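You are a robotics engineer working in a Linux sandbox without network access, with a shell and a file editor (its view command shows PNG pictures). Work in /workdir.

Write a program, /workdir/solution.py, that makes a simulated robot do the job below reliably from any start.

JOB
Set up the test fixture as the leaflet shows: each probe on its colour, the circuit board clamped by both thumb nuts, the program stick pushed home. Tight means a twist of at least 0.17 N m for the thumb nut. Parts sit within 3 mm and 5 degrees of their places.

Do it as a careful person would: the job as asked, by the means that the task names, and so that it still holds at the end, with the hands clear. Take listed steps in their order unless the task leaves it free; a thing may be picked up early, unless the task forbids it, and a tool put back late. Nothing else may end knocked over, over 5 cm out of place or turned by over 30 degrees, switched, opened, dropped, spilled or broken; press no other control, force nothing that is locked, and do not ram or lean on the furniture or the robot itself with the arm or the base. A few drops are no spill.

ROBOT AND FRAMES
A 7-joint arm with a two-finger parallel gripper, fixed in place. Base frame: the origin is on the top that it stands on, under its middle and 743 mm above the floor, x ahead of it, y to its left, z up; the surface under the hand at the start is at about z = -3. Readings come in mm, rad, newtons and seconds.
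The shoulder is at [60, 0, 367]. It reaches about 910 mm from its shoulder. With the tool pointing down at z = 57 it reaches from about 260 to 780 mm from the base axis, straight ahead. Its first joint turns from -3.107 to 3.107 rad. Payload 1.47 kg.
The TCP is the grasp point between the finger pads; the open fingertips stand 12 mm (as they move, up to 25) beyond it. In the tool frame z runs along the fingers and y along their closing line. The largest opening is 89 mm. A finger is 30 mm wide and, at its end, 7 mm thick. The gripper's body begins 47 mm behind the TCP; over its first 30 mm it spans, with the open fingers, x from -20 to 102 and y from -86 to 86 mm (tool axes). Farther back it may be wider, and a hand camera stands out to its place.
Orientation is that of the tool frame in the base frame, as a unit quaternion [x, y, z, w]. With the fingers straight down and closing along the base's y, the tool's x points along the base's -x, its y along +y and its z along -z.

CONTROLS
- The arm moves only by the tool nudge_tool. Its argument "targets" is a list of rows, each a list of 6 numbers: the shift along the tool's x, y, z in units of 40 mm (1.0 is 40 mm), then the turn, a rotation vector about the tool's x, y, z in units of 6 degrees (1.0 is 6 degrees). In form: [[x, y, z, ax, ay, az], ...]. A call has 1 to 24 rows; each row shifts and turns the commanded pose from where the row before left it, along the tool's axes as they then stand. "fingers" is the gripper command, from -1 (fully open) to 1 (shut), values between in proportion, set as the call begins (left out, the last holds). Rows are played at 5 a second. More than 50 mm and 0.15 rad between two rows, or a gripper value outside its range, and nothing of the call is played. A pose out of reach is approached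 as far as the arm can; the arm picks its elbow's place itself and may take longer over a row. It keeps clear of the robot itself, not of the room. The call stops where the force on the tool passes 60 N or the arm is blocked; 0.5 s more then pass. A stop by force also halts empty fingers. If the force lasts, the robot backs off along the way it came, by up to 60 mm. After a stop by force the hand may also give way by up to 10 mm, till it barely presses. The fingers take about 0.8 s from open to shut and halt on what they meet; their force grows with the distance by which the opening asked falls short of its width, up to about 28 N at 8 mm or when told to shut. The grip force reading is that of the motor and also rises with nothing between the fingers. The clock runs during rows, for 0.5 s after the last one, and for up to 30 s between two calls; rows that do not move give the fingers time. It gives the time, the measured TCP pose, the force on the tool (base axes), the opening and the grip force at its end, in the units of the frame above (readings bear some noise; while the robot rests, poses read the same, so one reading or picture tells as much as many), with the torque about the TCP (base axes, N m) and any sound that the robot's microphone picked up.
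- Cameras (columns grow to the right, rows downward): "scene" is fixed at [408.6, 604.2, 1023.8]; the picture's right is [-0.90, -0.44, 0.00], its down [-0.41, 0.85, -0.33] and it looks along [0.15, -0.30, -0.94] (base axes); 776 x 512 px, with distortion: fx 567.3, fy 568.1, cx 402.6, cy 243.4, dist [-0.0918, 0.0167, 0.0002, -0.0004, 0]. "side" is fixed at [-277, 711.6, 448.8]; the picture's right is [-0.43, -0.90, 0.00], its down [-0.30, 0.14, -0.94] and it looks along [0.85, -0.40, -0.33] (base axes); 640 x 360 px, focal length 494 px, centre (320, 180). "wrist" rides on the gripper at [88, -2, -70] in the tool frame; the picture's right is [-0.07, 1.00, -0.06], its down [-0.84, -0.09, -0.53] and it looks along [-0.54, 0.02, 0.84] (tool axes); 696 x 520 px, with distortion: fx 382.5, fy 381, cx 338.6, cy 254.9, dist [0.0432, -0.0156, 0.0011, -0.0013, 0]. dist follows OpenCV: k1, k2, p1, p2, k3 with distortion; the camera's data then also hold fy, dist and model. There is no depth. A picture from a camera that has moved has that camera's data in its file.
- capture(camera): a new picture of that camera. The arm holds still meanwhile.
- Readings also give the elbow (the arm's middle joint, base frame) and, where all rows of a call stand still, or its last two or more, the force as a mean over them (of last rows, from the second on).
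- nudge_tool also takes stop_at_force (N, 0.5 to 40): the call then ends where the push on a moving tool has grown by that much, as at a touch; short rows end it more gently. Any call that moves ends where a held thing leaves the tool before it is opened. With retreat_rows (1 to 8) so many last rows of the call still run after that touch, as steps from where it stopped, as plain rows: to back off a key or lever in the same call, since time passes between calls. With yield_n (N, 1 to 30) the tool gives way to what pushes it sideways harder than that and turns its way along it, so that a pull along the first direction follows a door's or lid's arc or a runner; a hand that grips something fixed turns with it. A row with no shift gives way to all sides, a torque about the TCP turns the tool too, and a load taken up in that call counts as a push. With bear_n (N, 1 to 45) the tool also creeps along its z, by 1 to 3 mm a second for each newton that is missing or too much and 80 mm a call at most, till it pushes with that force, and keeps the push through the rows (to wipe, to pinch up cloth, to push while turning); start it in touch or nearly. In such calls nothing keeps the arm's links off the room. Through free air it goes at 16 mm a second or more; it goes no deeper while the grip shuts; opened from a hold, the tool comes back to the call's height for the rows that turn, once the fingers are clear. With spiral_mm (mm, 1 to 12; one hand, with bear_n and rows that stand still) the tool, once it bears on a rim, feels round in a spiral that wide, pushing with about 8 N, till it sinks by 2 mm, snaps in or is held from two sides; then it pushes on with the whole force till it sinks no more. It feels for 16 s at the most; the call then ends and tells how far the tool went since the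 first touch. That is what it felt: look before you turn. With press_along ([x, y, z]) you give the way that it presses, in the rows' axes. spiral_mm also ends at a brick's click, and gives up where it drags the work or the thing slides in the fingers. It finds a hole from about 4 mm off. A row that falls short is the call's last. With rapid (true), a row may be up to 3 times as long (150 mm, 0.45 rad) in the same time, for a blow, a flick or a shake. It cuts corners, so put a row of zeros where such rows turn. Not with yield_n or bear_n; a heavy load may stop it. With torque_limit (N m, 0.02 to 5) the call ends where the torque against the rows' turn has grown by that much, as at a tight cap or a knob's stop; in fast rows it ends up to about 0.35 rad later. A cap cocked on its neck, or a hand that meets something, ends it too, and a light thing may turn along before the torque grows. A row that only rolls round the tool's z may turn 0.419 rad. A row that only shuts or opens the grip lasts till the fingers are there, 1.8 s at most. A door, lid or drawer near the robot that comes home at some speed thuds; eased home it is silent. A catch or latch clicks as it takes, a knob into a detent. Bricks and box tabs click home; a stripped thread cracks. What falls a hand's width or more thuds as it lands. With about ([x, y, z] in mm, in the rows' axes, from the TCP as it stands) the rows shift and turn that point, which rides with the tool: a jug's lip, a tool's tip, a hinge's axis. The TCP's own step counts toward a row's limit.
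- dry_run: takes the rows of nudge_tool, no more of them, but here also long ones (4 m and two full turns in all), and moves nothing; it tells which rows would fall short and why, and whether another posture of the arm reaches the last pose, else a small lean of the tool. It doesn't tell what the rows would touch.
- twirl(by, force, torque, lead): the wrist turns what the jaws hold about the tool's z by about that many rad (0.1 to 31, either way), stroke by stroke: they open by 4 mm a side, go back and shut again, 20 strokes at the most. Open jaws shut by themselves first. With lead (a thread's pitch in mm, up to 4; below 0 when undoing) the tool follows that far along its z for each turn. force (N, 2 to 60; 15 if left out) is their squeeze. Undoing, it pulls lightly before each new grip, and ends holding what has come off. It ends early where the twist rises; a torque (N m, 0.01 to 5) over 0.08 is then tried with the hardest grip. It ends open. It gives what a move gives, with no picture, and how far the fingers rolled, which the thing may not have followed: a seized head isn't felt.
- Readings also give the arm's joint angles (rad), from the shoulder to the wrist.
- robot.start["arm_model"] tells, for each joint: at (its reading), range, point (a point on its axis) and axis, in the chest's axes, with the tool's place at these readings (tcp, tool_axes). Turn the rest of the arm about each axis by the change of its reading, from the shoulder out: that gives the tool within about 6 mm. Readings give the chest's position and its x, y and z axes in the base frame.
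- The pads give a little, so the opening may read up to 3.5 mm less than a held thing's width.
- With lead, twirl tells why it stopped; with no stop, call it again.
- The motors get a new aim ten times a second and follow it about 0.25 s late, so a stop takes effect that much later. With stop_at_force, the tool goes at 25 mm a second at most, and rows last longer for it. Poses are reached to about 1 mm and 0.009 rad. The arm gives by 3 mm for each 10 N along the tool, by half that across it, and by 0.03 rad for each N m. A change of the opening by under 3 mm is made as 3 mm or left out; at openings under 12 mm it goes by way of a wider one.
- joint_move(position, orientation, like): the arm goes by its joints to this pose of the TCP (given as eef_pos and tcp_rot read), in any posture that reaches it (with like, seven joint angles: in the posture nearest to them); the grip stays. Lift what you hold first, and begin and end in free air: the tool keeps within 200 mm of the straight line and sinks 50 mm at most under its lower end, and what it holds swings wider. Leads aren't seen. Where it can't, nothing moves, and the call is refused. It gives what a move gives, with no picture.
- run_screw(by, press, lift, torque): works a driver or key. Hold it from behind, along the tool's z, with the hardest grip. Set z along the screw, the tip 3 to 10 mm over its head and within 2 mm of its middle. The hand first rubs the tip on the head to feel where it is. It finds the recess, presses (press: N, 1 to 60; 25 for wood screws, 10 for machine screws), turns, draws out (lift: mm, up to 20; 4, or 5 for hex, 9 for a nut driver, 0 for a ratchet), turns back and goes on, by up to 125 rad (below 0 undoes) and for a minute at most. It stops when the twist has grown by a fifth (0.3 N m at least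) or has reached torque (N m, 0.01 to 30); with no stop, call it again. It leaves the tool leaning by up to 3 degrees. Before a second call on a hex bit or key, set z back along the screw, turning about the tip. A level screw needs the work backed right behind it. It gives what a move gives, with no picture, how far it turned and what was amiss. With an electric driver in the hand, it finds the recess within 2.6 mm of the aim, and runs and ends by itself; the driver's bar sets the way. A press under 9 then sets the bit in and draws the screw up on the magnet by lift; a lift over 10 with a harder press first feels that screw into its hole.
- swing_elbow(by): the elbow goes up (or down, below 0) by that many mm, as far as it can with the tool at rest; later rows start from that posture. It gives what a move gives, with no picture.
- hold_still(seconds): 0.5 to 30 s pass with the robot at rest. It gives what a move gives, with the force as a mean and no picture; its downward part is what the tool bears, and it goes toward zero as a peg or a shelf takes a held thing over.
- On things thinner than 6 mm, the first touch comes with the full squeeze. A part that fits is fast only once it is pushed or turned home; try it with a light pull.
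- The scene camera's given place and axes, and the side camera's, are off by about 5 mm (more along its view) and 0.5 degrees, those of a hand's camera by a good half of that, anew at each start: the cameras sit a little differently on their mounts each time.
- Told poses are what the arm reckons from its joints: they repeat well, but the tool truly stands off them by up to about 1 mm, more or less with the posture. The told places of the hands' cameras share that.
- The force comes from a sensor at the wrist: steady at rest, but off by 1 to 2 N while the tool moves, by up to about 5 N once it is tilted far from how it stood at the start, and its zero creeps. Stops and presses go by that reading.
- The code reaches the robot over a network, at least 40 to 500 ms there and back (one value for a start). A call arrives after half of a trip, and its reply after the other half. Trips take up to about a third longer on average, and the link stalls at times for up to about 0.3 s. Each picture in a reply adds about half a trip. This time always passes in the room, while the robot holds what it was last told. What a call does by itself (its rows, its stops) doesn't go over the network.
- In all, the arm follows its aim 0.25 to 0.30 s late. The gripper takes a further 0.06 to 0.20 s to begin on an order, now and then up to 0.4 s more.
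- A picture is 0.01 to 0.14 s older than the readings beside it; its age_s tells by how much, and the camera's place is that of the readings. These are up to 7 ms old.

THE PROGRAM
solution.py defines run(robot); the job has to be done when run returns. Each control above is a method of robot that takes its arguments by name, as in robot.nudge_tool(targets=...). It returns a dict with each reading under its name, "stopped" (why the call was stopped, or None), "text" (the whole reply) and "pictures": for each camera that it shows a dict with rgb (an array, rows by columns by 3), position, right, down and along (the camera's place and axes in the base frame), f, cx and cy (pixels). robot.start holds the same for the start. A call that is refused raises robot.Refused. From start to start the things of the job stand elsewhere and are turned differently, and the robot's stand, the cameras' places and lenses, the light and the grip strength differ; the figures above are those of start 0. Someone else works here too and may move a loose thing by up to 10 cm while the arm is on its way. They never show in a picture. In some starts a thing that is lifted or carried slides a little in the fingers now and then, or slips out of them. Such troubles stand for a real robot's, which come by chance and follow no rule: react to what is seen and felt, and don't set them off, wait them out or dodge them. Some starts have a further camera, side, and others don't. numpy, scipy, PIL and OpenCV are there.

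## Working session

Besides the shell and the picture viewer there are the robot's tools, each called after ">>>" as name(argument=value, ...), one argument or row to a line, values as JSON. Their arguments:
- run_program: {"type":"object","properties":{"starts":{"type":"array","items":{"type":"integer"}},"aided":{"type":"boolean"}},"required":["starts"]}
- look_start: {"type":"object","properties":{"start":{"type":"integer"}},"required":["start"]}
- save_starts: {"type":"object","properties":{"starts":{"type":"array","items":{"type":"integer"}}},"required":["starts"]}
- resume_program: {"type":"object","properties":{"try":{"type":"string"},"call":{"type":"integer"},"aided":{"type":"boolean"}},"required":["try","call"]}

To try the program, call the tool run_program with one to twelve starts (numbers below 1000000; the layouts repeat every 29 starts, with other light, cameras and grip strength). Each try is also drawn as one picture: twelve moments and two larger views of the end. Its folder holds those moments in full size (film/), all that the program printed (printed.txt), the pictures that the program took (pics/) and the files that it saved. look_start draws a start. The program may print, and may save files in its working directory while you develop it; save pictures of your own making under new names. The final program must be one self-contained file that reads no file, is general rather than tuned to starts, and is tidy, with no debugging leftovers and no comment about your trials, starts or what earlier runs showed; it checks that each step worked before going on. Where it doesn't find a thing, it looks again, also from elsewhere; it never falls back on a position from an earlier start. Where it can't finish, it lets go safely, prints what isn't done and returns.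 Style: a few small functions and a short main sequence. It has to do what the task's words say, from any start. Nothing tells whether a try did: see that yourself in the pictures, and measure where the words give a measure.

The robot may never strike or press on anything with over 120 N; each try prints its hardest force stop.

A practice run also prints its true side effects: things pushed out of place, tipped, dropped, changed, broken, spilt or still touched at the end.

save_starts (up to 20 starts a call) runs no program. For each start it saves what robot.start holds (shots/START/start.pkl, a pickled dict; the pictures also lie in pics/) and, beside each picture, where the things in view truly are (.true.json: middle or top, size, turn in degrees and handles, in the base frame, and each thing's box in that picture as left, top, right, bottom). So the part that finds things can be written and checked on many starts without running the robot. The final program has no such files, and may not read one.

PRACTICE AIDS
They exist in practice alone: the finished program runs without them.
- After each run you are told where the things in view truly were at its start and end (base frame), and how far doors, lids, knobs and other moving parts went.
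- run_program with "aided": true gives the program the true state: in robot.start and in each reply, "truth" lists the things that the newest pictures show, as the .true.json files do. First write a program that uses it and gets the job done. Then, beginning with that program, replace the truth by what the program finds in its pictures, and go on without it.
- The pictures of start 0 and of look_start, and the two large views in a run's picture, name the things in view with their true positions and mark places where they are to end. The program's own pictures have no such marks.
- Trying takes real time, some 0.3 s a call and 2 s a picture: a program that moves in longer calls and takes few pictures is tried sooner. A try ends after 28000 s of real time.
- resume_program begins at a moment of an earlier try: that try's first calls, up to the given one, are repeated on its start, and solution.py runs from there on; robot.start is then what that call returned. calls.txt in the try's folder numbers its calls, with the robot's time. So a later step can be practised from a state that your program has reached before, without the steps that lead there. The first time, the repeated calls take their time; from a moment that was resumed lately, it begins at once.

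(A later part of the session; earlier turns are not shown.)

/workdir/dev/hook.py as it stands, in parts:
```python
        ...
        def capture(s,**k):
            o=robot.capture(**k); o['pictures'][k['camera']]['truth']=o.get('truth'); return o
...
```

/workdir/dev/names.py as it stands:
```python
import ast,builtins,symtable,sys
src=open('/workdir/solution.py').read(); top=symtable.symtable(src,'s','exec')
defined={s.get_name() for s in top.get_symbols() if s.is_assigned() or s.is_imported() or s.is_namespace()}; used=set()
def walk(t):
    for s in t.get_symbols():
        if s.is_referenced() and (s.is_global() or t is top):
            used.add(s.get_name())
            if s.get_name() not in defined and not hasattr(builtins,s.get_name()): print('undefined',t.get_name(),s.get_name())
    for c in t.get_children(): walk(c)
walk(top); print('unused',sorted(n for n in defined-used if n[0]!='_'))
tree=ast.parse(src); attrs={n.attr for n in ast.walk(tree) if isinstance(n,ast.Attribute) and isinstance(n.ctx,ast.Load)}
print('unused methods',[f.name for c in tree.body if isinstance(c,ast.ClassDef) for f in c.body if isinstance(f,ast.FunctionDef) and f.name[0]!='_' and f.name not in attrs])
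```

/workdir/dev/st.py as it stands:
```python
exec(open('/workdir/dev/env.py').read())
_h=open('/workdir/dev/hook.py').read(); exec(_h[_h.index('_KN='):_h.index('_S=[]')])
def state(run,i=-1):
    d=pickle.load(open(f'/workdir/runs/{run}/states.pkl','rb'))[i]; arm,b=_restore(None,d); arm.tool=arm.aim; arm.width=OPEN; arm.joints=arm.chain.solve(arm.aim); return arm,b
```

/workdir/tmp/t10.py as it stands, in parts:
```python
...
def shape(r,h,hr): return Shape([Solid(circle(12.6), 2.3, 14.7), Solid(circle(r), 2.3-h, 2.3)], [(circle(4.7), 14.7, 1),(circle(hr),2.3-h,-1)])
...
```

View /workdir/tmp/a.png

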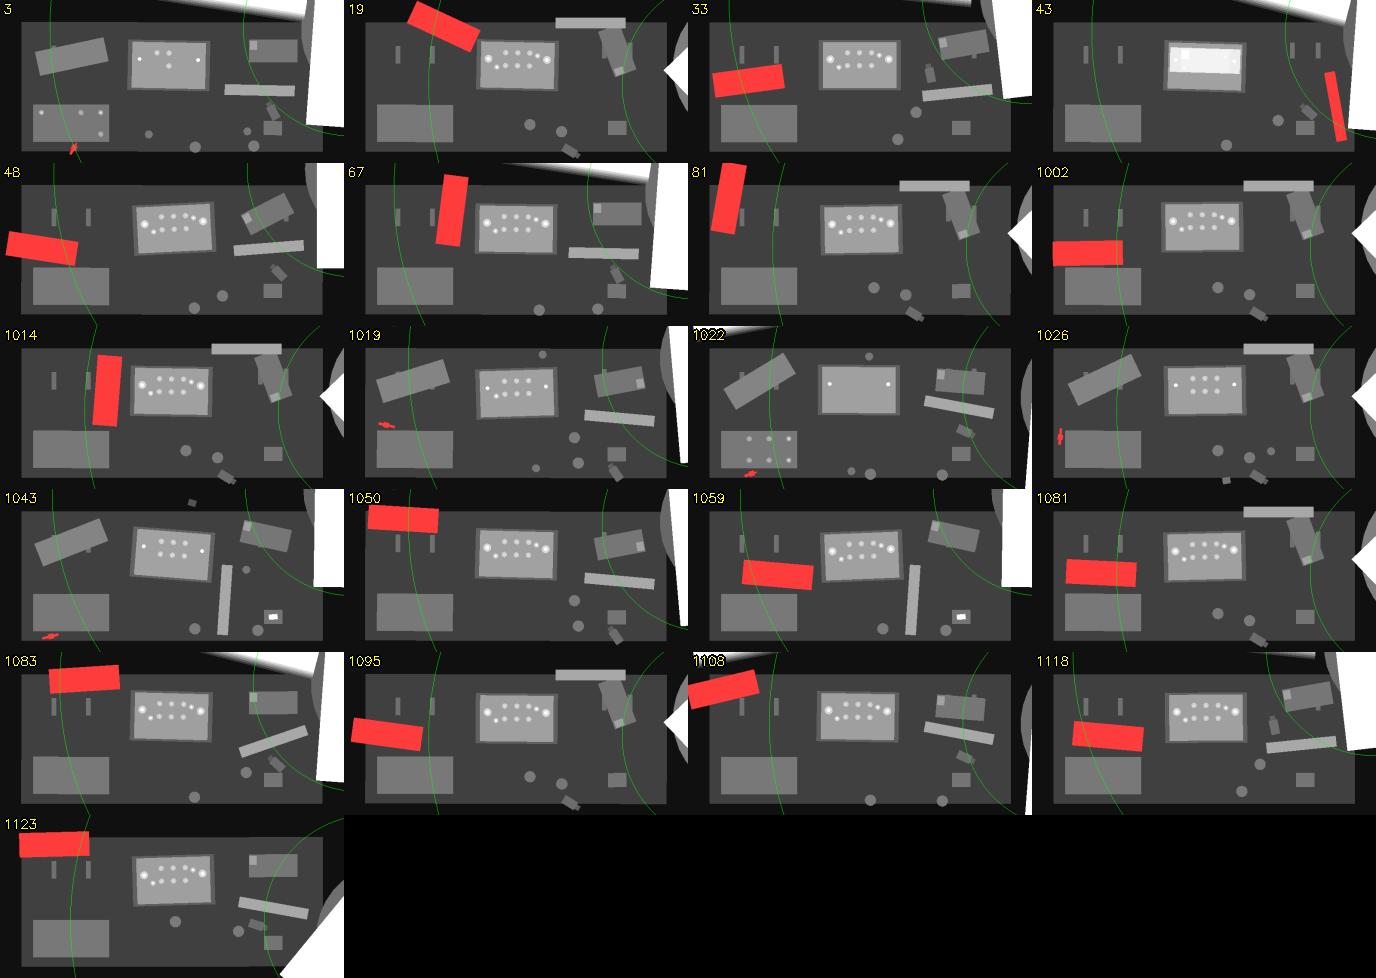

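```bash
cd /workdir && pkill -f tmp/fuzz.py; cat tmp/fz?.txt | awk '{print $2}' | sort | uniq -c; python dev/final.py | grep -v 'no doc'; cp solution.py tmp/final_042.py; rm -rf tmp/src_042; cp -r src tmp/src_042
```

```text
     21 LOST
    201 ok
unused ['run']
unused methods []
1881 lines; long: []
longest: [(19, 'update'), (21, 'take'), (22, 'plans'), (23, 'calibrate'), (24, 'handle_grips'), (24, 'refine')]
[]
```

>>> run_program(
  starts=[1065,1044,1045,1046,1047,1048,1049,1050,1051,1052],
)

```text
start 1065: the program ran to its end; ended at 2152 s after 1389 calls; force stops 0; side effects: none; picture: runs/042_start1065/film.png
truly, at the start (base frame, mm): red probe middle [617.0, -442.0, 21.0], turned 150.0 degrees; yellow probe middle [685.0, -437.0, 21.0], turned 167.0 degrees; blue probe middle [652.0, -405.0, 21.0], turned -134.0 degrees; blue probe middle [584.0, -410.0, 21.0], turned 153.0 degrees; red probe middle [718.0, -469.0, 21.0], turned 77.0 degrees; yellow probe middle [683.0, -505.0, 21.0], turned -178.0 degrees; locating pin middle [618.0, -374.0, 25.0], turned 136.0 degrees; locating pin middle [650.0, -473.0, 25.0], turned 0.0 degrees; spacer sleeve middle [505.0, -171.0, -1.0], turned 166.0 degrees; spacer sleeve middle [371.0, -167.0, 11.0], turned 162.0 degrees; carrier plate middle [537.0, -554.0, 18.0], turned 162.0 degrees; circuit board middle [194.0, -237.0, 22.0], turned -114.0 degrees; clamp bridge middle [194.0, -327.0, 17.0], turned 136.0 degrees; thumb nut middle [459.0, -253.0, 11.0], turned -51.0 degrees; thumb nut middle [418.0, -190.0, 11.0], turned 104.0 degrees; program stick middle [433.0, -142.0, 10.0], turned 14.0 degrees
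truly, at the end (base frame, mm): red probe middle [388.0, -414.0, 31.0], turned 134.0 degrees; yellow probe middle [367.0, -395.0, 31.0], turned 16.0 degrees; blue probe middle [409.0, -393.0, 31.0], turned -117.0 degrees; blue probe middle [347.0, -375.0, 31.0], turned 124.0 degrees; red probe middle [388.0, -374.0, 31.0], turned 76.0 degrees; yellow probe middle [369.0, -354.0, 31.0], turned 34.0 degrees; locating pin middle [426.0, -403.0, 35.0], turned -164.0 degrees; locating pin middle [339.0, -358.0, 35.0], turned -29.0 degrees; spacer sleeve middle [330.0, -337.0, 35.0], turned 68.0 degrees; spacer sleeve middle [427.0, -431.0, 35.0], turned 124.0 degrees; carrier plate middle [378.0, -384.0, 44.0], turned 136.0 degrees; circuit board middle [378.0, -383.0, 53.0], turned 136.0 degrees; clamp bridge middle [378.0, -384.0, 61.0], turned 136.0 degrees; thumb nut middle [329.0, -337.0, 81.0], turned 21.0 degrees; thumb nut middle [427.0, -431.0, 81.0], turned -156.0 degrees; program stick middle [370.0, -303.0, 40.0], turned -43.0 degrees
Setback: the yellow probe slipped out of the fingers
Setback: the circuit board slipped out of the fingers
Setback: the circuit board did not come up freely
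Setback: the circuit board did not come up freely
Setback: the circuit board lies otherwise than planned for
Setback: the program stick is not in its place
Setback: the program stick is not where it was seen
The fixture is set up.

start 1044: the program ran to its end; ended at 1200 s after 805 calls; force stops 0; side effects: none; picture: runs/042_start1044/film.png
truly, at the start (base frame, mm): red probe middle [725.0, 288.0, 27.0], turned -102.0 degrees; yellow probe middle [771.0, 293.0, 27.0], turned 66.0 degrees; blue probe middle [680.0, 282.0, 27.0], turned -173.0 degrees; blue probe middle [686.0, 233.0, 27.0], turned -173.0 degrees; red probe middle [777.0, 244.0, 27.0], turned -173.0 degrees; yellow probe middle [736.0, 212.0, 25.0], turned -157.0 degrees; locating pin middle [634.0, 277.0, 31.0], turned -173.0 degrees; locating pin middle [640.0, 227.0, 31.0], turned -173.0 degrees; spacer sleeve middle [337.0, 67.0, 16.0], turned -67.0 degrees; spacer sleeve middle [340.0, 194.0, 16.0], turned -127.0 degrees; carrier plate middle [728.0, 103.0, 24.0], turned 15.0 degrees; circuit board middle [259.0, 35.0, 28.0], turned -141.0 degrees; clamp bridge middle [253.0, 119.0, 22.0], turned 12.0 degrees; thumb nut middle [401.0, 252.0, 17.0], turned -36.0 degrees; thumb nut middle [343.0, 263.0, 17.0], turned -124.0 degrees; program stick middle [246.0, 168.0, 15.0], turned 164.0 degrees
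truly, at the end (base frame, mm): red probe middle [518.0, 73.0, 37.0], turned -120.0 degrees; yellow probe middle [459.0, 96.0, 37.0], turned 47.0 degrees; blue probe middle [515.0, 103.0, 37.0], turned -167.0 degrees; blue probe middle [463.0, 66.0, 37.0], turned 146.0 degrees; red probe middle [486.0, 100.0, 37.0], turned -174.0 degrees; yellow probe middle [491.0, 70.0, 37.0], turned -125.0 degrees; locating pin middle [534.0, 109.0, 41.0], turned -126.0 degrees; locating pin middle [444.0, 70.0, 41.0], turned 151.0 degrees; spacer sleeve middle [421.0, 76.0, 40.0], turned -118.0 degrees; spacer sleeve middle [555.0, 93.0, 40.0], turned -173.0 degrees; carrier plate middle [489.0, 84.0, 50.0], turned -173.0 degrees; circuit board middle [488.0, 83.0, 58.0], turned -173.0 degrees; clamp bridge middle [489.0, 84.0, 67.0], turned 7.0 degrees; thumb nut middle [556.0, 93.0, 87.0], turned 60.0 degrees; thumb nut middle [421.0, 77.0, 87.0], turned -129.0 degrees; program stick middle [421.0, 130.0, 46.0], turned 8.0 degrees
The fixture is set up.

start 1045: the program ran to its end; ended at 1337 s after 806 calls; force stops 0; side effects: none; picture: runs/042_start1045/film.png
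truly, at the start (base frame, mm): red probe middle [655.0, 255.0, 19.0], turned -27.0 degrees; yellow probe middle [697.0, 177.0, 21.0], turned -87.0 degrees; blue probe middle [651.0, 180.0, 21.0], turned 70.0 degrees; blue probe middle [793.0, 219.0, 21.0], turned -18.0 degrees; red probe middle [701.0, 226.0, 21.0], turned -140.0 degrees; yellow probe middle [743.0, 173.0, 21.0], turned -36.0 degrees; locating pin middle [747.0, 223.0, 25.0], turned 74.0 degrees; locating pin middle [789.0, 169.0, 25.0], turned 26.0 degrees; spacer sleeve middle [472.0, -4.0, 10.0], turned -160.0 degrees; spacer sleeve middle [346.0, 27.0, 10.0], turned -81.0 degrees; carrier plate middle [712.0, 38.0, 18.0], turned 152.0 degrees; circuit board middle [249.0, 70.0, 22.0], turned 38.0 degrees; clamp bridge middle [285.0, 169.0, 16.0], turned -10.0 degrees; thumb nut middle [471.0, 225.0, 11.0], turned -48.0 degrees; thumb nut middle [375.0, 285.0, 11.0], turned -94.0 degrees; program stick middle [290.0, 300.0, 9.0], turned 22.0 degrees
truly, at the end (base frame, mm): locating pin middle [525.0, 85.0, 35.0], turned -66.0 degrees; carrier plate middle [476.0, 70.0, 44.0], turned 175.0 degrees; circuit board middle [476.0, 70.0, 52.0], turned 175.0 degrees; clamp bridge middle [476.0, 70.0, 61.0], turned -5.0 degrees; thumb nut middle [408.0, 76.0, 81.0], turned 38.0 degrees; thumb nut middle [543.0, 65.0, 81.0], turned -12.0 degrees; program stick middle [418.0, 128.0, 40.0], turned -5.0 degrees; fixture base middle [477.0, 83.0, 44.0], turned 175.0 degrees; test fixture pallet middle [481.0, 134.0, 4.0], turned 175.0 degrees; test fixture leaflet middle [550.0, -187.0, 124.0], turned 163.0 degrees
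The fixture is set up.

start 1046: the program ran to its end; ended at 2882 s after 1706 calls; force stops 0; side effects: none; picture: runs/042_start1046/film.png
truly, at the start (base frame, mm): red probe middle [660.0, 175.0, 23.0], turned 51.0 degrees; yellow probe middle [664.0, 225.0, 23.0], turned -97.0 degrees; blue probe middle [792.0, 139.0, 21.0], turned -6.0 degrees; blue probe middle [756.0, 219.0, 23.0], turned 105.0 degrees; red probe middle [706.0, 172.0, 23.0], turned -10.0 degrees; yellow probe middle [752.0, 169.0, 23.0], turned -179.0 degrees; locating pin middle [710.0, 222.0, 27.0], turned 123.0 degrees; locating pin middle [802.0, 216.0, 27.0], turned -43.0 degrees; spacer sleeve middle [558.0, 206.0, 13.0], turned 80.0 degrees; spacer sleeve middle [414.0, 262.0, 13.0], turned -2.0 degrees; carrier plate middle [719.0, 41.0, 20.0], turned -17.0 degrees; circuit board middle [249.0, 38.0, 24.0], turned -62.0 degrees; clamp bridge middle [264.0, 152.0, 19.0], turned -7.0 degrees; thumb nut middle [387.0, 283.0, 13.0], turned 18.0 degrees; thumb nut middle [367.0, 217.0, 13.0], turned 22.0 degrees; program stick middle [299.0, 106.0, 12.0], turned 172.0 degrees
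truly, at the end (base frame, mm): red probe middle [498.0, 7.0, 33.0], turned 32.0 degrees; yellow probe middle [472.0, 18.0, 33.0], turned -100.0 degrees; blue probe middle [511.0, 34.0, 33.0], turned -25.0 degrees; blue probe middle [447.0, 31.0, 33.0], turned 77.0 degrees; red probe middle [486.0, 46.0, 33.0], turned -44.0 degrees; yellow probe middle [460.0, 58.0, 33.0], turned 137.0 degrees; locating pin middle [529.0, 29.0, 37.0], turned 51.0 degrees; locating pin middle [433.0, 45.0, 37.0], turned -102.0 degrees; spacer sleeve middle [540.0, 3.0, 36.0], turned 9.0 degrees; spacer sleeve middle [418.0, 62.0, 36.0], turned -23.0 degrees; carrier plate middle [478.0, 33.0, 46.0], turned 154.0 degrees; circuit board middle [476.0, 34.0, 55.0], turned 154.0 degrees; clamp bridge middle [478.0, 33.0, 65.0], turned -26.0 degrees; thumb nut middle [418.0, 62.0, 89.0], turned -7.0 degrees; thumb nut middle [540.0, 3.0, 82.0], turned -36.0 degrees; program stick middle [299.0, 106.0, 12.0], turned 171.0 degrees
Setback: the red probe slipped out of the fingers
Not done: fit a thumb nut, tighten the thumb nuts, push the program stick home

start 1047: the program ran to its end; ended at 1416 s after 865 calls; force stops 0; side effects: none; picture: runs/042_start1047/film.png
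truly, at the start (base frame, mm): red probe middle [743.0, 297.0, 27.0], turned -14.0 degrees; yellow probe middle [697.0, 297.0, 27.0], turned -7.0 degrees; blue probe middle [697.0, 247.0, 27.0], turned -91.0 degrees; blue probe middle [789.0, 297.0, 27.0], turned 55.0 degrees; red probe middle [789.0, 247.0, 27.0], turned -150.0 degrees; yellow probe middle [743.0, 247.0, 27.0], turned 9.0 degrees; locating pin middle [651.0, 297.0, 31.0], turned -57.0 degrees; locating pin middle [651.0, 247.0, 31.0], turned 132.0 degrees; spacer sleeve middle [511.0, 298.0, 16.0], turned -135.0 degrees; spacer sleeve middle [344.0, 237.0, 16.0], turned 92.0 degrees; carrier plate middle [716.0, 109.0, 24.0], turned -11.0 degrees; circuit board middle [262.0, 104.0, 28.0], turned -153.0 degrees; clamp bridge middle [259.0, 183.0, 22.0], turned 4.0 degrees; thumb nut middle [433.0, 322.0, 17.0], turned 60.0 degrees; thumb nut middle [367.0, 294.0, 17.0], turned 146.0 degrees; program stick middle [238.0, 240.0, 15.0], turned -136.0 degrees
truly, at the end (base frame, mm): red probe middle [511.0, 108.0, 37.0], turned -25.0 degrees; yellow probe middle [482.0, 108.0, 37.0], turned 4.0 degrees; blue probe middle [455.0, 109.0, 37.0], turned -172.0 degrees; blue probe middle [511.0, 138.0, 37.0], turned 77.0 degrees; red probe middle [483.0, 138.0, 37.0], turned -150.0 degrees; yellow probe middle [454.0, 138.0, 37.0], turned 8.0 degrees; locating pin middle [437.0, 115.0, 41.0], turned 76.0 degrees; locating pin middle [531.0, 142.0, 41.0], turned 92.0 degrees; spacer sleeve middle [414.0, 124.0, 40.0], turned -173.0 degrees; spacer sleeve middle [551.0, 123.0, 40.0], turned 32.0 degrees; carrier plate middle [483.0, 124.0, 50.0], turned 180.0 degrees; circuit board middle [483.0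, 123.0, 58.0], turned 180.0 degrees; clamp bridge middle [483.0, 123.0, 67.0], turned 0.0 degrees; thumb nut middle [415.0, 124.0, 87.0], turned 7.0 degrees; thumb nut middle [551.0, 123.0, 87.0], turned -119.0 degrees; program stick middle [421.0, 177.0, 46.0], turned 0.0 degrees
The fixture is set up.

start 1048: the program ran to its end; ended at 1468 s after 1001 calls; force stops 0; side effects: none; picture: runs/042_start1048/film.png
truly, at the start (base frame, mm): red probe middle [713.0, 190.0, 22.0], turned -52.0 degrees; yellow probe middle [803.0, 254.0, 21.0], turned 126.0 degrees; blue probe middle [718.0, 240.0, 22.0], turned 174.0 degrees; blue probe middle [675.0, 266.0, 22.0], turned 113.0 degrees; red probe middle [667.0, 195.0, 22.0], turned -75.0 degrees; yellow probe middle [759.0, 186.0, 22.0], turned -54.0 degrees; locating pin middle [804.0, 181.0, 26.0], turned 142.0 degrees; locating pin middle [763.0, 236.0, 26.0], turned -165.0 degrees; spacer sleeve middle [591.0, 267.0, 11.0], turned 11.0 degrees; spacer sleeve middle [368.0, 72.0, 11.0], turned -90.0 degrees; carrier plate middle [727.0, 52.0, 19.0], turned -170.0 degrees; circuit board middle [263.0, 83.0, 23.0], turned 51.0 degrees; clamp bridge middle [302.0, 205.0, 17.0], turned 157.0 degrees; thumb nut middle [472.0, 294.0, 12.0], turned 95.0 degrees; thumb nut middle [425.0, 281.0, 12.0], turned -15.0 degrees; program stick middle [295.0, 311.0, 10.0], turned -24.0 degrees
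truly, at the end (base frame, mm): red probe middle [515.0, 71.0, 32.0], turned -62.0 degrees; yellow probe middle [487.0, 73.0, 32.0], turned 129.0 degrees; blue probe middle [517.0, 100.0, 32.0], turned 176.0 degrees; blue probe middle [459.0, 76.0, 32.0], turned 70.0 degrees; red probe middle [490.0, 103.0, 32.0], turned -61.0 degrees; yellow probe middle [462.0, 105.0, 32.0], turned -54.0 degrees; locating pin middle [442.0, 84.0, 36.0], turned 107.0 degrees; locating pin middle [538.0, 102.0, 36.0], turned 55.0 degrees; spacer sleeve middle [557.0, 82.0, 35.0], turned -40.0 degrees; spacer sleeve middle [421.0, 94.0, 35.0], turned -100.0 degrees; carrier plate middle [488.0, 88.0, 45.0], turned 175.0 degrees; circuit board middle [488.0, 88.0, 53.0], turned 174.0 degrees; clamp bridge middle [488.0, 87.0, 62.0], turned 174.0 degrees; thumb nut middle [556.0, 82.0, 82.0], turned -175.0 degrees; thumb nut middle [421.0, 95.0, 82.0], turned -6.0 degrees; program stick middle [432.0, 147.0, 41.0], turned -7.0 degrees
Setback: the red probe slipped out of the fingers
Setback: the spacer sleeve is not where it was seen
The fixture is set up.

start 1049: the program ran to its end; ended at 1494 s after 882 calls; force stops 0; side effects: none; picture: runs/042_start1049/film.png
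truly, at the start (base frame, mm): red probe middle [505.0, 448.0, 27.0], turned 108.0 degrees; yellow probe middle [541.0, 477.0, 27.0], turned 84.0 degrees; blue probe middle [612.0, 536.0, 27.0], turned 150.0 degrees; blue probe middle [537.0, 409.0, 27.0], turned 165.0 degrees; red probe middle [576.0, 506.0, 27.0], turned -112.0 degrees; yellow probe middle [644.0, 497.0, 27.0], turned -39.0 degrees; locating pin middle [608.0, 468.0, 31.0], turned -47.0 degrees; locating pin middle [573.0, 439.0, 31.0], turned -86.0 degrees; spacer sleeve middle [404.0, 336.0, 16.0], turned 127.0 degrees; spacer sleeve middle [455.0, 47.0, 5.0], turned 31.0 degrees; carrier plate middle [671.0, 347.0, 24.0], turned -134.0 degrees; circuit board middle [319.0, 43.0, 27.0], turned -141.0 degrees; clamp bridge middle [256.0, 119.0, 22.0], turned 29.0 degrees; thumb nut middle [331.0, 275.0, 17.0], turned 149.0 degrees; thumb nut middle [284.0, 212.0, 17.0], turned -154.0 degrees; program stick middle [258.0, 173.0, 15.0], turned 112.0 degrees
truly, at the end (base frame, mm): red probe middle [517.0, 215.0, 37.0], turned 90.0 degrees; yellow probe middle [495.0, 196.0, 37.0], turned 114.0 degrees; blue probe middle [498.0, 238.0, 37.0], turned 120.0 degrees; blue probe middle [474.0, 179.0, 36.0], turned -164.0 degrees; red probe middle [477.0, 220.0, 37.0], turned -123.0 degrees; yellow probe middle [455.0, 202.0, 37.0], turned -176.0 degrees; locating pin middle [456.0, 172.0, 41.0], turned 156.0 degrees; locating pin middle [511.0, 254.0, 41.0], turned -19.0 degrees; spacer sleeve middle [539.0, 252.0, 40.0], turned 98.0 degrees; spacer sleeve middle [434.0, 165.0, 40.0], turned -27.0 degrees; carrier plate middle [486.0, 208.0, 49.0], turned -140.0 degrees; circuit board middle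 [486.0, 208.0, 58.0], turned -141.0 degrees; clamp bridge middle [486.0, 208.0, 66.0], turned 39.0 degrees; thumb nut middle [538.0, 251.0, 87.0], turned -114.0 degrees; thumb nut middle [433.0, 165.0, 87.0], turned -142.0 degrees; program stick middle [404.0, 210.0, 46.0], turned 40.0 degrees
Setback: there is no clear way for the arm
Setback: the spacer sleeve lies otherwise than planned for
Setback: there is no clear way for the arm
The fixture is set up.

start 1050: the program ran to its end; ended at 1552 s after 814 calls; force stops 0; side effects: none; picture: runs/042_start1050/film.png
truly, at the start (base frame, mm): red probe middle [790.0, 239.0, 26.0], turned 57.0 degrees; yellow probe middle [744.0, 245.0, 26.0], turned 28.0 degrees; blue probe middle [784.0, 190.0, 26.0], turned 105.0 degrees; blue probe middle [693.0, 200.0, 26.0], turned 173.0 degrees; red probe middle [706.0, 275.0, 24.0], turned 102.0 degrees; yellow probe middle [739.0, 195.0, 26.0], turned 109.0 degrees; locating pin middle [653.0, 255.0, 30.0], turned -91.0 degrees; locating pin middle [647.0, 205.0, 30.0], turned 119.0 degrees; spacer sleeve middle [597.0, 257.0, 15.0], turned 143.0 degrees; spacer sleeve middle [443.0, 253.0, 15.0], turned 30.0 degrees; carrier plate middle [704.0, 66.0, 23.0], turned -33.0 degrees; circuit board middle [225.0, 94.0, 27.0], turned -177.0 degrees; clamp bridge middle [253.0, 203.0, 21.0], turned -1.0 degrees; thumb nut middle [403.0, 296.0, 16.0], turned 158.0 degrees; thumb nut middle [353.0, 238.0, 16.0], turned -167.0 degrees; program stick middle [311.0, 151.0, 14.0], turned -175.0 degrees
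truly, at the end (base frame, mm): red probe middle [468.0, 116.0, 36.0], turned 50.0 degrees; yellow probe middle [440.0, 120.0, 36.0], turned 159.0 degrees; blue probe middle [496.0, 114.0, 36.0], turned 106.0 degrees; blue probe middle [437.0, 91.0, 36.0], turned -127.0 degrees; red probe middle [492.0, 84.0, 36.0], turned 95.0 degrees; yellow probe middle [465.0, 87.0, 36.0], turned 131.0 degrees; locating pin middle [516.0, 115.0, 40.0], turned -47.0 degrees; locating pin middle [420.0, 98.0, 40.0], turned 80.0 degrees; spacer sleeve middle [534.0, 94.0, 39.0], turned 86.0 degrees; spacer sleeve middle [399.0, 109.0, 39.0], turned -21.0 degrees; carrier plate middle [466.0, 102.0, 49.0], turned 173.0 degrees; circuit board middle [466.0, 101.0, 57.0], turned 173.0 degrees; clamp bridge middle [467.0, 102.0, 66.0], turned -7.0 degrees; thumb nut middle [399.0, 110.0, 86.0], turned 150.0 degrees; thumb nut middle [534.0, 94.0, 86.0], turned -80.0 degrees; program stick middle [411.0, 162.0, 45.0], turned -8.0 degrees
The fixture is set up.

start 1051: the program ran to its end; ended at 1949 s after 1066 calls; force stops 0; side effects: none; picture: runs/042_start1051/film.png
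truly, at the start (base frame, mm): red probe middle [786.0, 167.0, 27.0], turned -14.0 degrees; yellow probe middle [673.0, 194.0, 27.0], turned -111.0 degrees; blue probe middle [827.0, 113.0, 27.0], turned 60.0 degrees; blue probe middle [736.0, 121.0, 27.0], turned 175.0 degrees; red probe middle [740.0, 171.0, 27.0], turned 84.0 degrees; yellow probe middle [695.0, 103.0, 27.0], turned 61.0 degrees; locating pin middle [832.0, 163.0, 32.0], turned 146.0 degrees; locating pin middle [781.0, 117.0, 32.0], turned 5.0 degrees; spacer sleeve middle [484.0, 213.0, 17.0], turned -79.0 degrees; spacer sleeve middle [446.0, -50.0, 17.0], turned -99.0 degrees; carrier plate middle [751.0, -15.0, 25.0], turned -168.0 degrees; circuit board middle [273.0, 28.0, 28.0], turned 6.0 degrees; clamp bridge middle [281.0, 112.0, 23.0], turned -10.0 degrees; thumb nut middle [385.0, 209.0, 18.0], turned 39.0 degrees; thumb nut middle [389.0, 149.0, 18.0], turned 43.0 degrees; program stick middle [302.0, 237.0, 16.0], turned -151.0 degrees
truly, at the end (base frame, mm): red probe middle [515.0, 32.0, 37.0], turned -21.0 degrees; yellow probe middle [512.0, 3.0, 37.0], turned -88.0 degrees; blue probe middle [543.0, 30.0, 37.0], turned 82.0 degrees; blue probe middle [484.0, 5.0, 37.0], turned 97.0 degrees; red probe middle [540.0, 0.0, 37.0], turned 75.0 degrees; yellow probe middle [486.0, 35.0, 37.0], turned 52.0 degrees; locating pin middle [466.0, 12.0, 42.0], turned -73.0 degrees; locating pin middle [562.0, 32.0, 42.0], turned -134.0 degrees; spacer sleeve middle [581.0, 11.0, 41.0], turned -132.0 degrees; spacer sleeve middle [445.0, 24.0, 41.0], turned -153.0 degrees; carrier plate middle [513.0, 18.0, 50.0], turned 175.0 degrees; circuit board middle [513.0, 17.0, 59.0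], turned 175.0 degrees; clamp bridge middle [513.0, 17.0, 67.0], turned -5.0 degrees; thumb nut middle [445.0, 24.0, 88.0], turned 26.0 degrees; thumb nut middle [581.0, 11.0, 88.0], turned 74.0 degrees; program stick middle [456.0, 75.0, 47.0], turned -5.0 degrees
Setback: the carrier plate slipped out of the fingers
Setback: the carrier plate slipped out of the fingers
The fixture is set up.

start 1052: the program ran to its end; ended at 1440 s after 895 calls; force stops 0; side effects: none; picture: runs/042_start1052/film.png
truly, at the start (base frame, mm): red probe middle [660.0, 143.0, 21.0], turned 82.0 degrees; yellow probe middle [754.0, 188.0, 21.0], turned 82.0 degrees; blue probe middle [800.0, 186.0, 21.0], turned 158.0 degrees; blue probe middle [706.0, 140.0, 21.0], turned -57.0 degrees; red probe middle [798.0, 136.0, 21.0], turned 81.0 degrees; yellow probe middle [711.0, 218.0, 19.0], turned -34.0 degrees; locating pin middle [662.0, 193.0, 25.0], turned 177.0 degrees; locating pin middle [757.0, 111.0, 23.0], turned -115.0 degrees; spacer sleeve middle [352.0, 36.0, 11.0], turned -81.0 degrees; spacer sleeve middle [521.0, 209.0, 11.0], turned 14.0 degrees; carrier plate middle [724.0, 2.0, 18.0], turned -15.0 degrees; circuit board middle [252.0, 1.0, 22.0], turned -40.0 degrees; clamp bridge middle [261.0, 118.0, 17.0], turned 121.0 degrees; thumb nut middle [443.0, 208.0, 11.0], turned -76.0 degrees; thumb nut middle [357.0, 225.0, 11.0], turned -105.0 degrees; program stick middle [270.0, 230.0, 10.0], turned 60.0 degrees
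truly, at the end (base frame, mm): red probe middle [515.0, 9.0, 31.0], turned 64.0 degrees; yellow probe middle [459.0, 41.0, 31.0], turned 64.0 degrees; blue probe middle [516.0, 40.0, 31.0], turned 159.0 degrees; blue probe middle [459.0, 11.0, 31.0], turned 5.0 degrees; red probe middle [488.0, 41.0, 31.0], turned 82.0 degrees; yellow probe middle [486.0, 10.0, 31.0], turned -15.0 degrees; locating pin middle [535.0, 43.0, 35.0], turned -130.0 degrees; locating pin middle [441.0, 17.0, 35.0], turned -31.0 degrees; spacer sleeve middle [419.0, 27.0, 34.0], turned -122.0 degrees; spacer sleeve middle [555.0, 24.0, 34.0], turned -38.0 degrees; carrier plate middle [487.0, 25.0, 44.0], turned 179.0 degrees; circuit board middle [487.0, 25.0, 53.0], turned 179.0 degrees; clamp bridge middle [488.0, 25.0, 61.0], turned 179.0 degrees; thumb nut middle [419.0, 27.0, 81.0], turned 13.0 degrees; thumb nut middle [555.0, 24.0, 81.0], turned -23.0 degrees; program stick middle [426.0, 80.0, 40.0], turned -1.0 degrees
The fixture is set up.
```

View /workdir/runs/042_start1046/film.png

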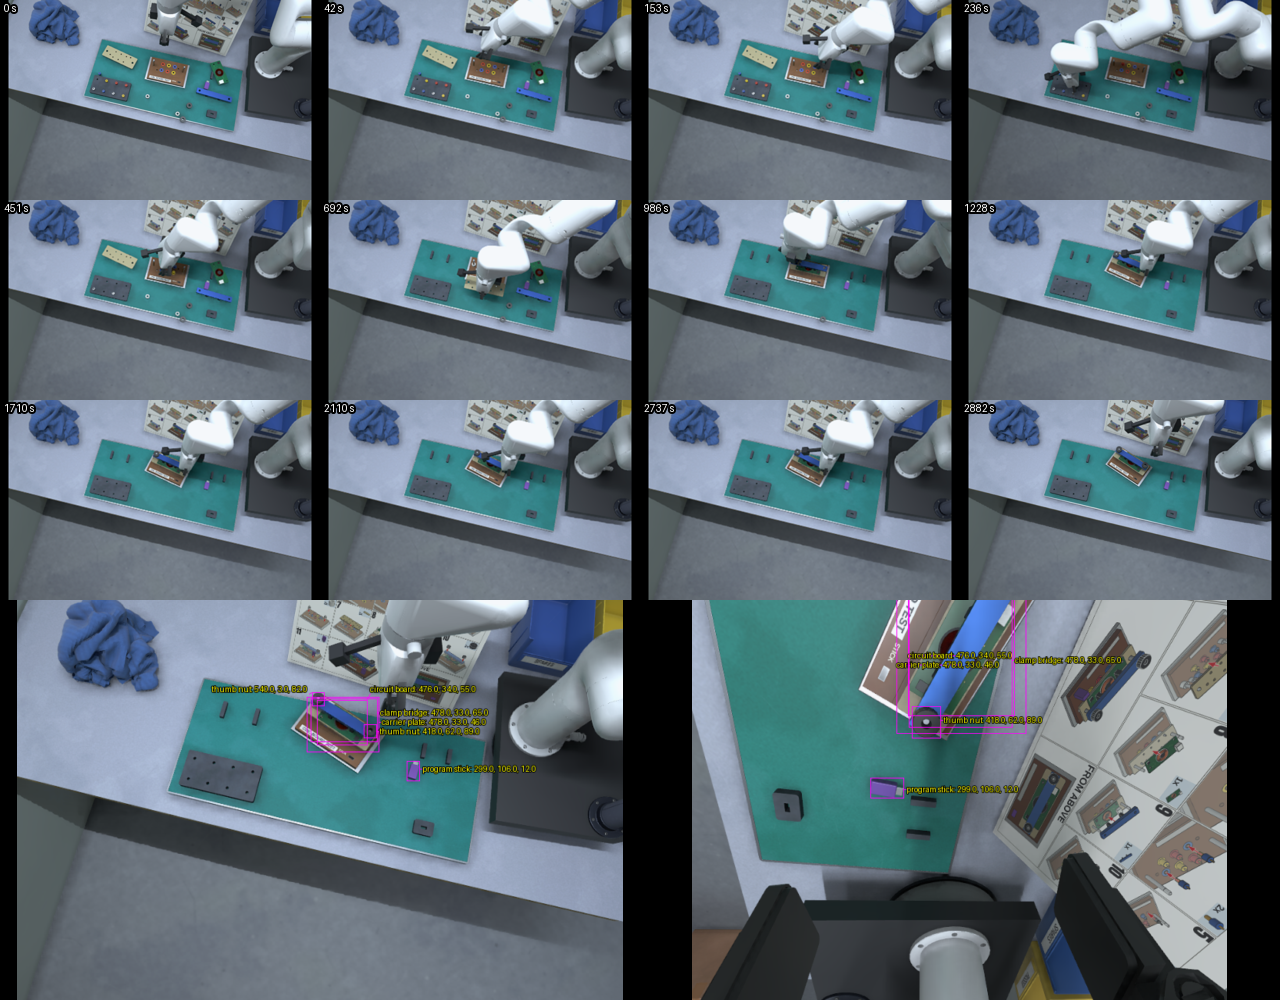

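```bash
cd /workdir; grep twirl runs/042_start1046/calls.txt | head -30 | tr '\n' ';'; echo; ls runs/042_start1046/pics | grep wrist.png | sed 's/_wrist.png//' | sort -n | tr '\n' ' '; cat dev/callno.py dev/only.py
```

```text
701 918.1 s twirl;712 986.4 s twirl;731 1036.7 s twirl;783 1121.2 s twirl;792 1142.5 s twirl;800 1161.6 s twirl;809 1181.9 s twirl;821 1204.1 s twirl;835 1228.3 s twirl;851 1256.4 s twirl;862 1278.9 s twirl;871 1299.3 s twirl;883 1322.2 s twirl;894 1343.7 s twirl;904 1364.2 s twirl;923 1393.4 s twirl;932 1413.1 s twirl;940 1432.1 s twirl;950 1452.5 s twirl;961 1474.5 s twirl;972 1496.3 s twirl;994 1528.2 s twirl;1006 1550.5 s twirl;1019 1573.9 s twirl;1030 1595.8 s twirl;1039 1615.8 s twirl;1049 1636.6 s twirl;1069 1667.2 s twirl;1079 1688.5 s twirl;1089 1710.0 s twirl;
000 006 011 014 018 023 029 032 036 041 044 048 051 055 058 063 068 074 078 092 096 099 102 106 109 114 118 123 126 130 133 136 140 143 148 154 157 168 171 190 193 199 203 216 219 236 239 244 247 260 263 279 283 291 294 304 308 324 328 333 336 349 352 367 370 377 380 390 393 407 410 415 418 431 434 452 455 462 465 478 489 506 509 516 519 530 533 550 553 559 562 570 573 591 594 598 601 612 615 627 630 636 640 651 654 669 672 678 681 690 693 706 709 716 719 726 729 748 760 771 774 778 793 796 800 803 810 813 835 843 852 861 870 882 898 901 905 913 924 934 946 957 969 972 976 987 996 1004 1015 1026 1038 1041 1045 1060 1072 1085 1096 1106 1117 1120 1124 1136 1146 1157 1166 1177 1189 1192 1196 1206 1218 1229 1238 1250 1264 1267 1271 1279 1292 1303 1312 1323 1336 1339 1343 1352 1363 1377 1385 1397 1409 1412 1416 1427 1441 1452 1463 1471 1481 1484 1488 1503 1512 1523 1534 1543 1559 1562 1566 1580 1589 1597 1605 1618 1631 1634 1638 1652 1660 1672 1686 1695 1705 1708 1712 1723 1734 1745 1754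 1765 1774 1777 import pickle,sys
r=sys.argv[1]; S=pickle.load(open(f'/workdir/runs/{r}/states.pkl','rb')); C=[l.split() for l in open(f'/workdir/runs/{r}/calls.txt') if l[0].isdigit()]
print([(i,len(s['mounted']),next((c[0] for c in C if abs(float(c[1])-s['clock'])<.06),None)) for i,s in enumerate(S)])


def _terrain(self,*without):
    around = [(STAND, np.eye(4))] + [(LEAFLET, place) for place in self.leaflets]
    fake=[(s.kind.shape,self.fixture@s.seat) for _,_,s in leaflet_order([RED,YELLOW,BLUE]*2)[:-2]]
    return Terrain(self.chart.frame, self.bodies(*without) + around+fake, self.shunned)
def run(robot):
    arm=Arm(robot); bench,rk=explore(arm)
    try:
        plan=choose(arm,bench,BOARD,bench.fixture@pose(19*UP)); note("==","board",plan.cost,plan.final)
        take(arm,bench,plan); travel(arm,bench.terrain(),shifted(plan.goal@plan.grip,60*UP)); free_hand(arm,bench)
    except Setback as e: note("!!",e); print(e); free_hand(arm,bench)
    Bench.terrain=_terrain
    print(persist(arm,bench,*leaflet_order(rk)[-1][1:]))
    set_jaws(arm, bench.terrain()); arm.rise(100)
```

```bash
cd /workdir && cat > dev/raw.py <<'E'
import sys,cv2,numpy as np
run,k=sys.argv[1],float(sys.argv[2]); ims=[]
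for n in sys.argv[3].split(','):
    im=cv2.resize(cv2.imread(f'/workdir/runs/{run}/pics/{int(n):03d}_wrist.png'),None,fx=k,fy=k,interpolation=cv2.INTER_AREA); im=(255*(im/255)**.75).astype('u1')
    cv2.putText(im,n,(3,14),0,.5,(0,255,255),2); ims.append(im)
c=max(1,1400//ims[0].shape[1])
while len(ims)%c: ims.append(0*ims[0])
cv2.imwrite('/workdir/tmp/a.png',np.vstack([np.hstack(ims[i:i+c]) for i in range(0,len(ims),c)]))
E
python dev/raw.py 042_start1046 0.66 672,678,681,709,716,719
```

```text
(no output)
```

View /workdir/tmp/a.png

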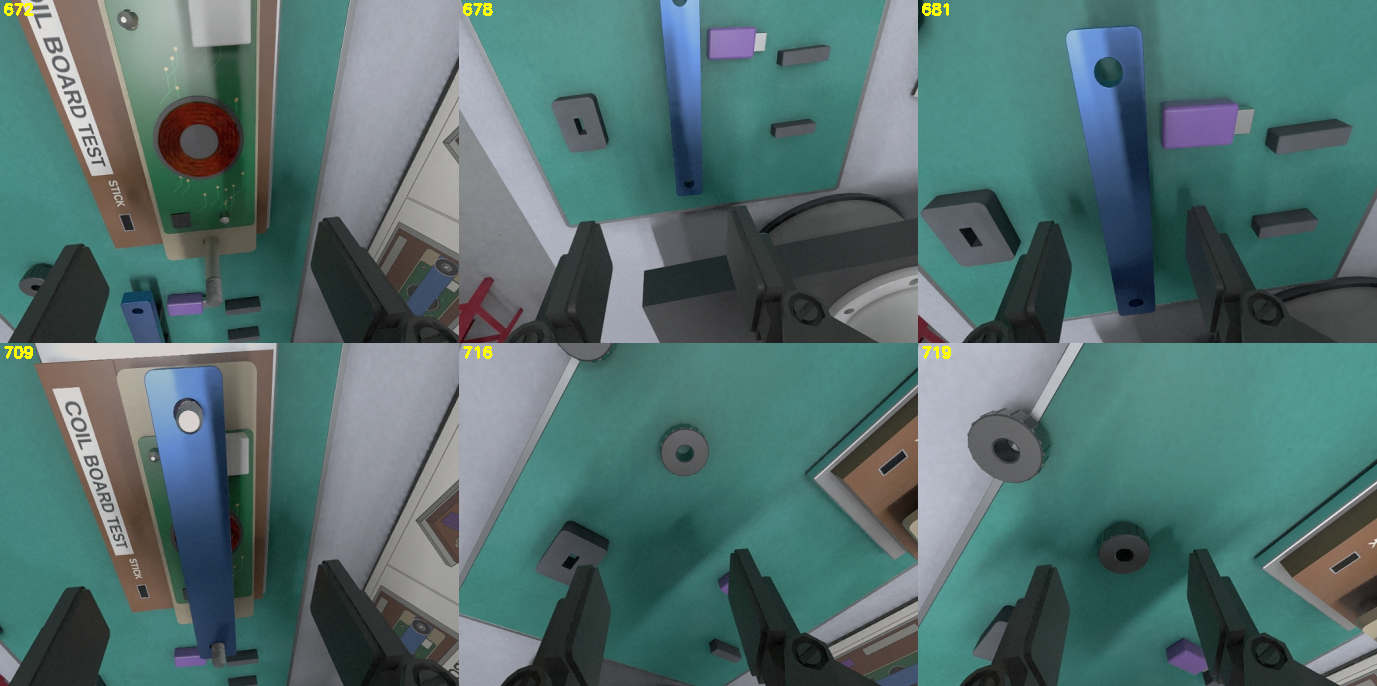

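```bash
cd /workdir && sed -n '710,742p' runs/042_start1046/calls.txt | awk '{printf "%s:%s ",$1,substr($4,1,3)}'; cat > solution.py <<'E'
def run(robot):
    r=robot.capture(camera="scene"); T=r["truth"]+robot.capture(camera="wrist")["truth"]; seen=set()
    for t in T:
        if any(w in t["name"] for w in ("nut","bridge","board")) and str(t.get("middle")) not in seen:
            seen.add(str(t.get("middle"))); print(t["name"],t.get("middle"),t.get("tilt"))
E
```

```text
710:nud 711:nud 712:twi 713:nud 714:joi 715:nud 716:joi 717:hol 718:cap 719:joi 720:hol 721:cap 722:nud 723:joi 724:hol 725:cap 726:nud 727:nud 728:nud 729:nud 730:nud 731:twi 732:nud 733:nud 734:joi 735:joi 736:nud 737:joi 738:hol 739:cap 740:joi 741:hol 742:cap 
```

>>> resume_program(
  try="042_start1046",
  call=715,
  aided=true,
)

```text
start 1046: the program ran to its end; ended at 992 s after 2 calls; force stops 0; side effects: none; picture: runs/043_start1046/film.png
truly, at the start (base frame, mm): red probe middle [660.0, 175.0, 23.0], turned 51.0 degrees; yellow probe middle [664.0, 225.0, 23.0], turned -97.0 degrees; blue probe middle [792.0, 139.0, 21.0], turned -6.0 degrees; blue probe middle [756.0, 219.0, 23.0], turned 105.0 degrees; red probe middle [706.0, 172.0, 23.0], turned -10.0 degrees; yellow probe middle [752.0, 169.0, 23.0], turned -179.0 degrees; locating pin middle [710.0, 222.0, 27.0], turned 123.0 degrees; locating pin middle [802.0, 216.0, 27.0], turned -43.0 degrees; spacer sleeve middle [558.0, 206.0, 13.0], turned 80.0 degrees; spacer sleeve middle [414.0, 262.0, 13.0], turned -2.0 degrees; carrier plate middle [719.0, 41.0, 20.0], turned -17.0 degrees; circuit board middle [249.0, 38.0, 24.0], turned -62.0 degrees; clamp bridge middle [264.0, 152.0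, 19.0], turned -7.0 degrees; thumb nut middle [387.0, 283.0, 13.0], turned 18.0 degrees; thumb nut middle [367.0, 217.0, 13.0], turned 22.0 degrees; program stick middle [299.0, 106.0, 12.0], turned 172.0 degrees
truly, at the end (base frame, mm): red probe middle [513.0, 47.0, 33.0], turned 54.0 degrees; yellow probe middle [484.0, 48.0, 33.0], turned -78.0 degrees; blue probe middle [515.0, 76.0, 33.0], turned -4.0 degrees; blue probe middle [456.0, 50.0, 33.0], turned 98.0 degrees; red probe middle [487.0, 78.0, 33.0], turned -23.0 degrees; yellow probe middle [458.0, 81.0, 33.0], turned 159.0 degrees; locating pin middle [535.0, 79.0, 37.0], turned 83.0 degrees; locating pin middle [439.0, 58.0, 37.0], turned -82.0 degrees; spacer sleeve middle [553.0, 58.0, 37.0], turned 30.0 degrees; spacer sleeve middle [418.0, 69.0, 37.0], turned -2.0 degrees; carrier plate middle [486.0, 64.0, 46.0], turned 176.0 degrees; circuit board middle [485.0, 63.0, 55.0], turned 176.0 degrees; clamp bridge middle [486.0, 64.0, 63.0], turned -4.0 degrees; thumb nut middle [387.0, 282.0, 13.0], turned 18.0 degrees; thumb nut middle [553.0, 58.0, 84.0], turned 152.0 degrees; program stick middle [299.0, 106.0, 12.0], turned 171.0 degrees
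circuit board None 0
```

```bash
cd /workdir && cp tmp/final_042.py solution.py; python dev/raw.py 042_start1046 0.66 760,771,774,778,793,796
```

```text
(no output)
```

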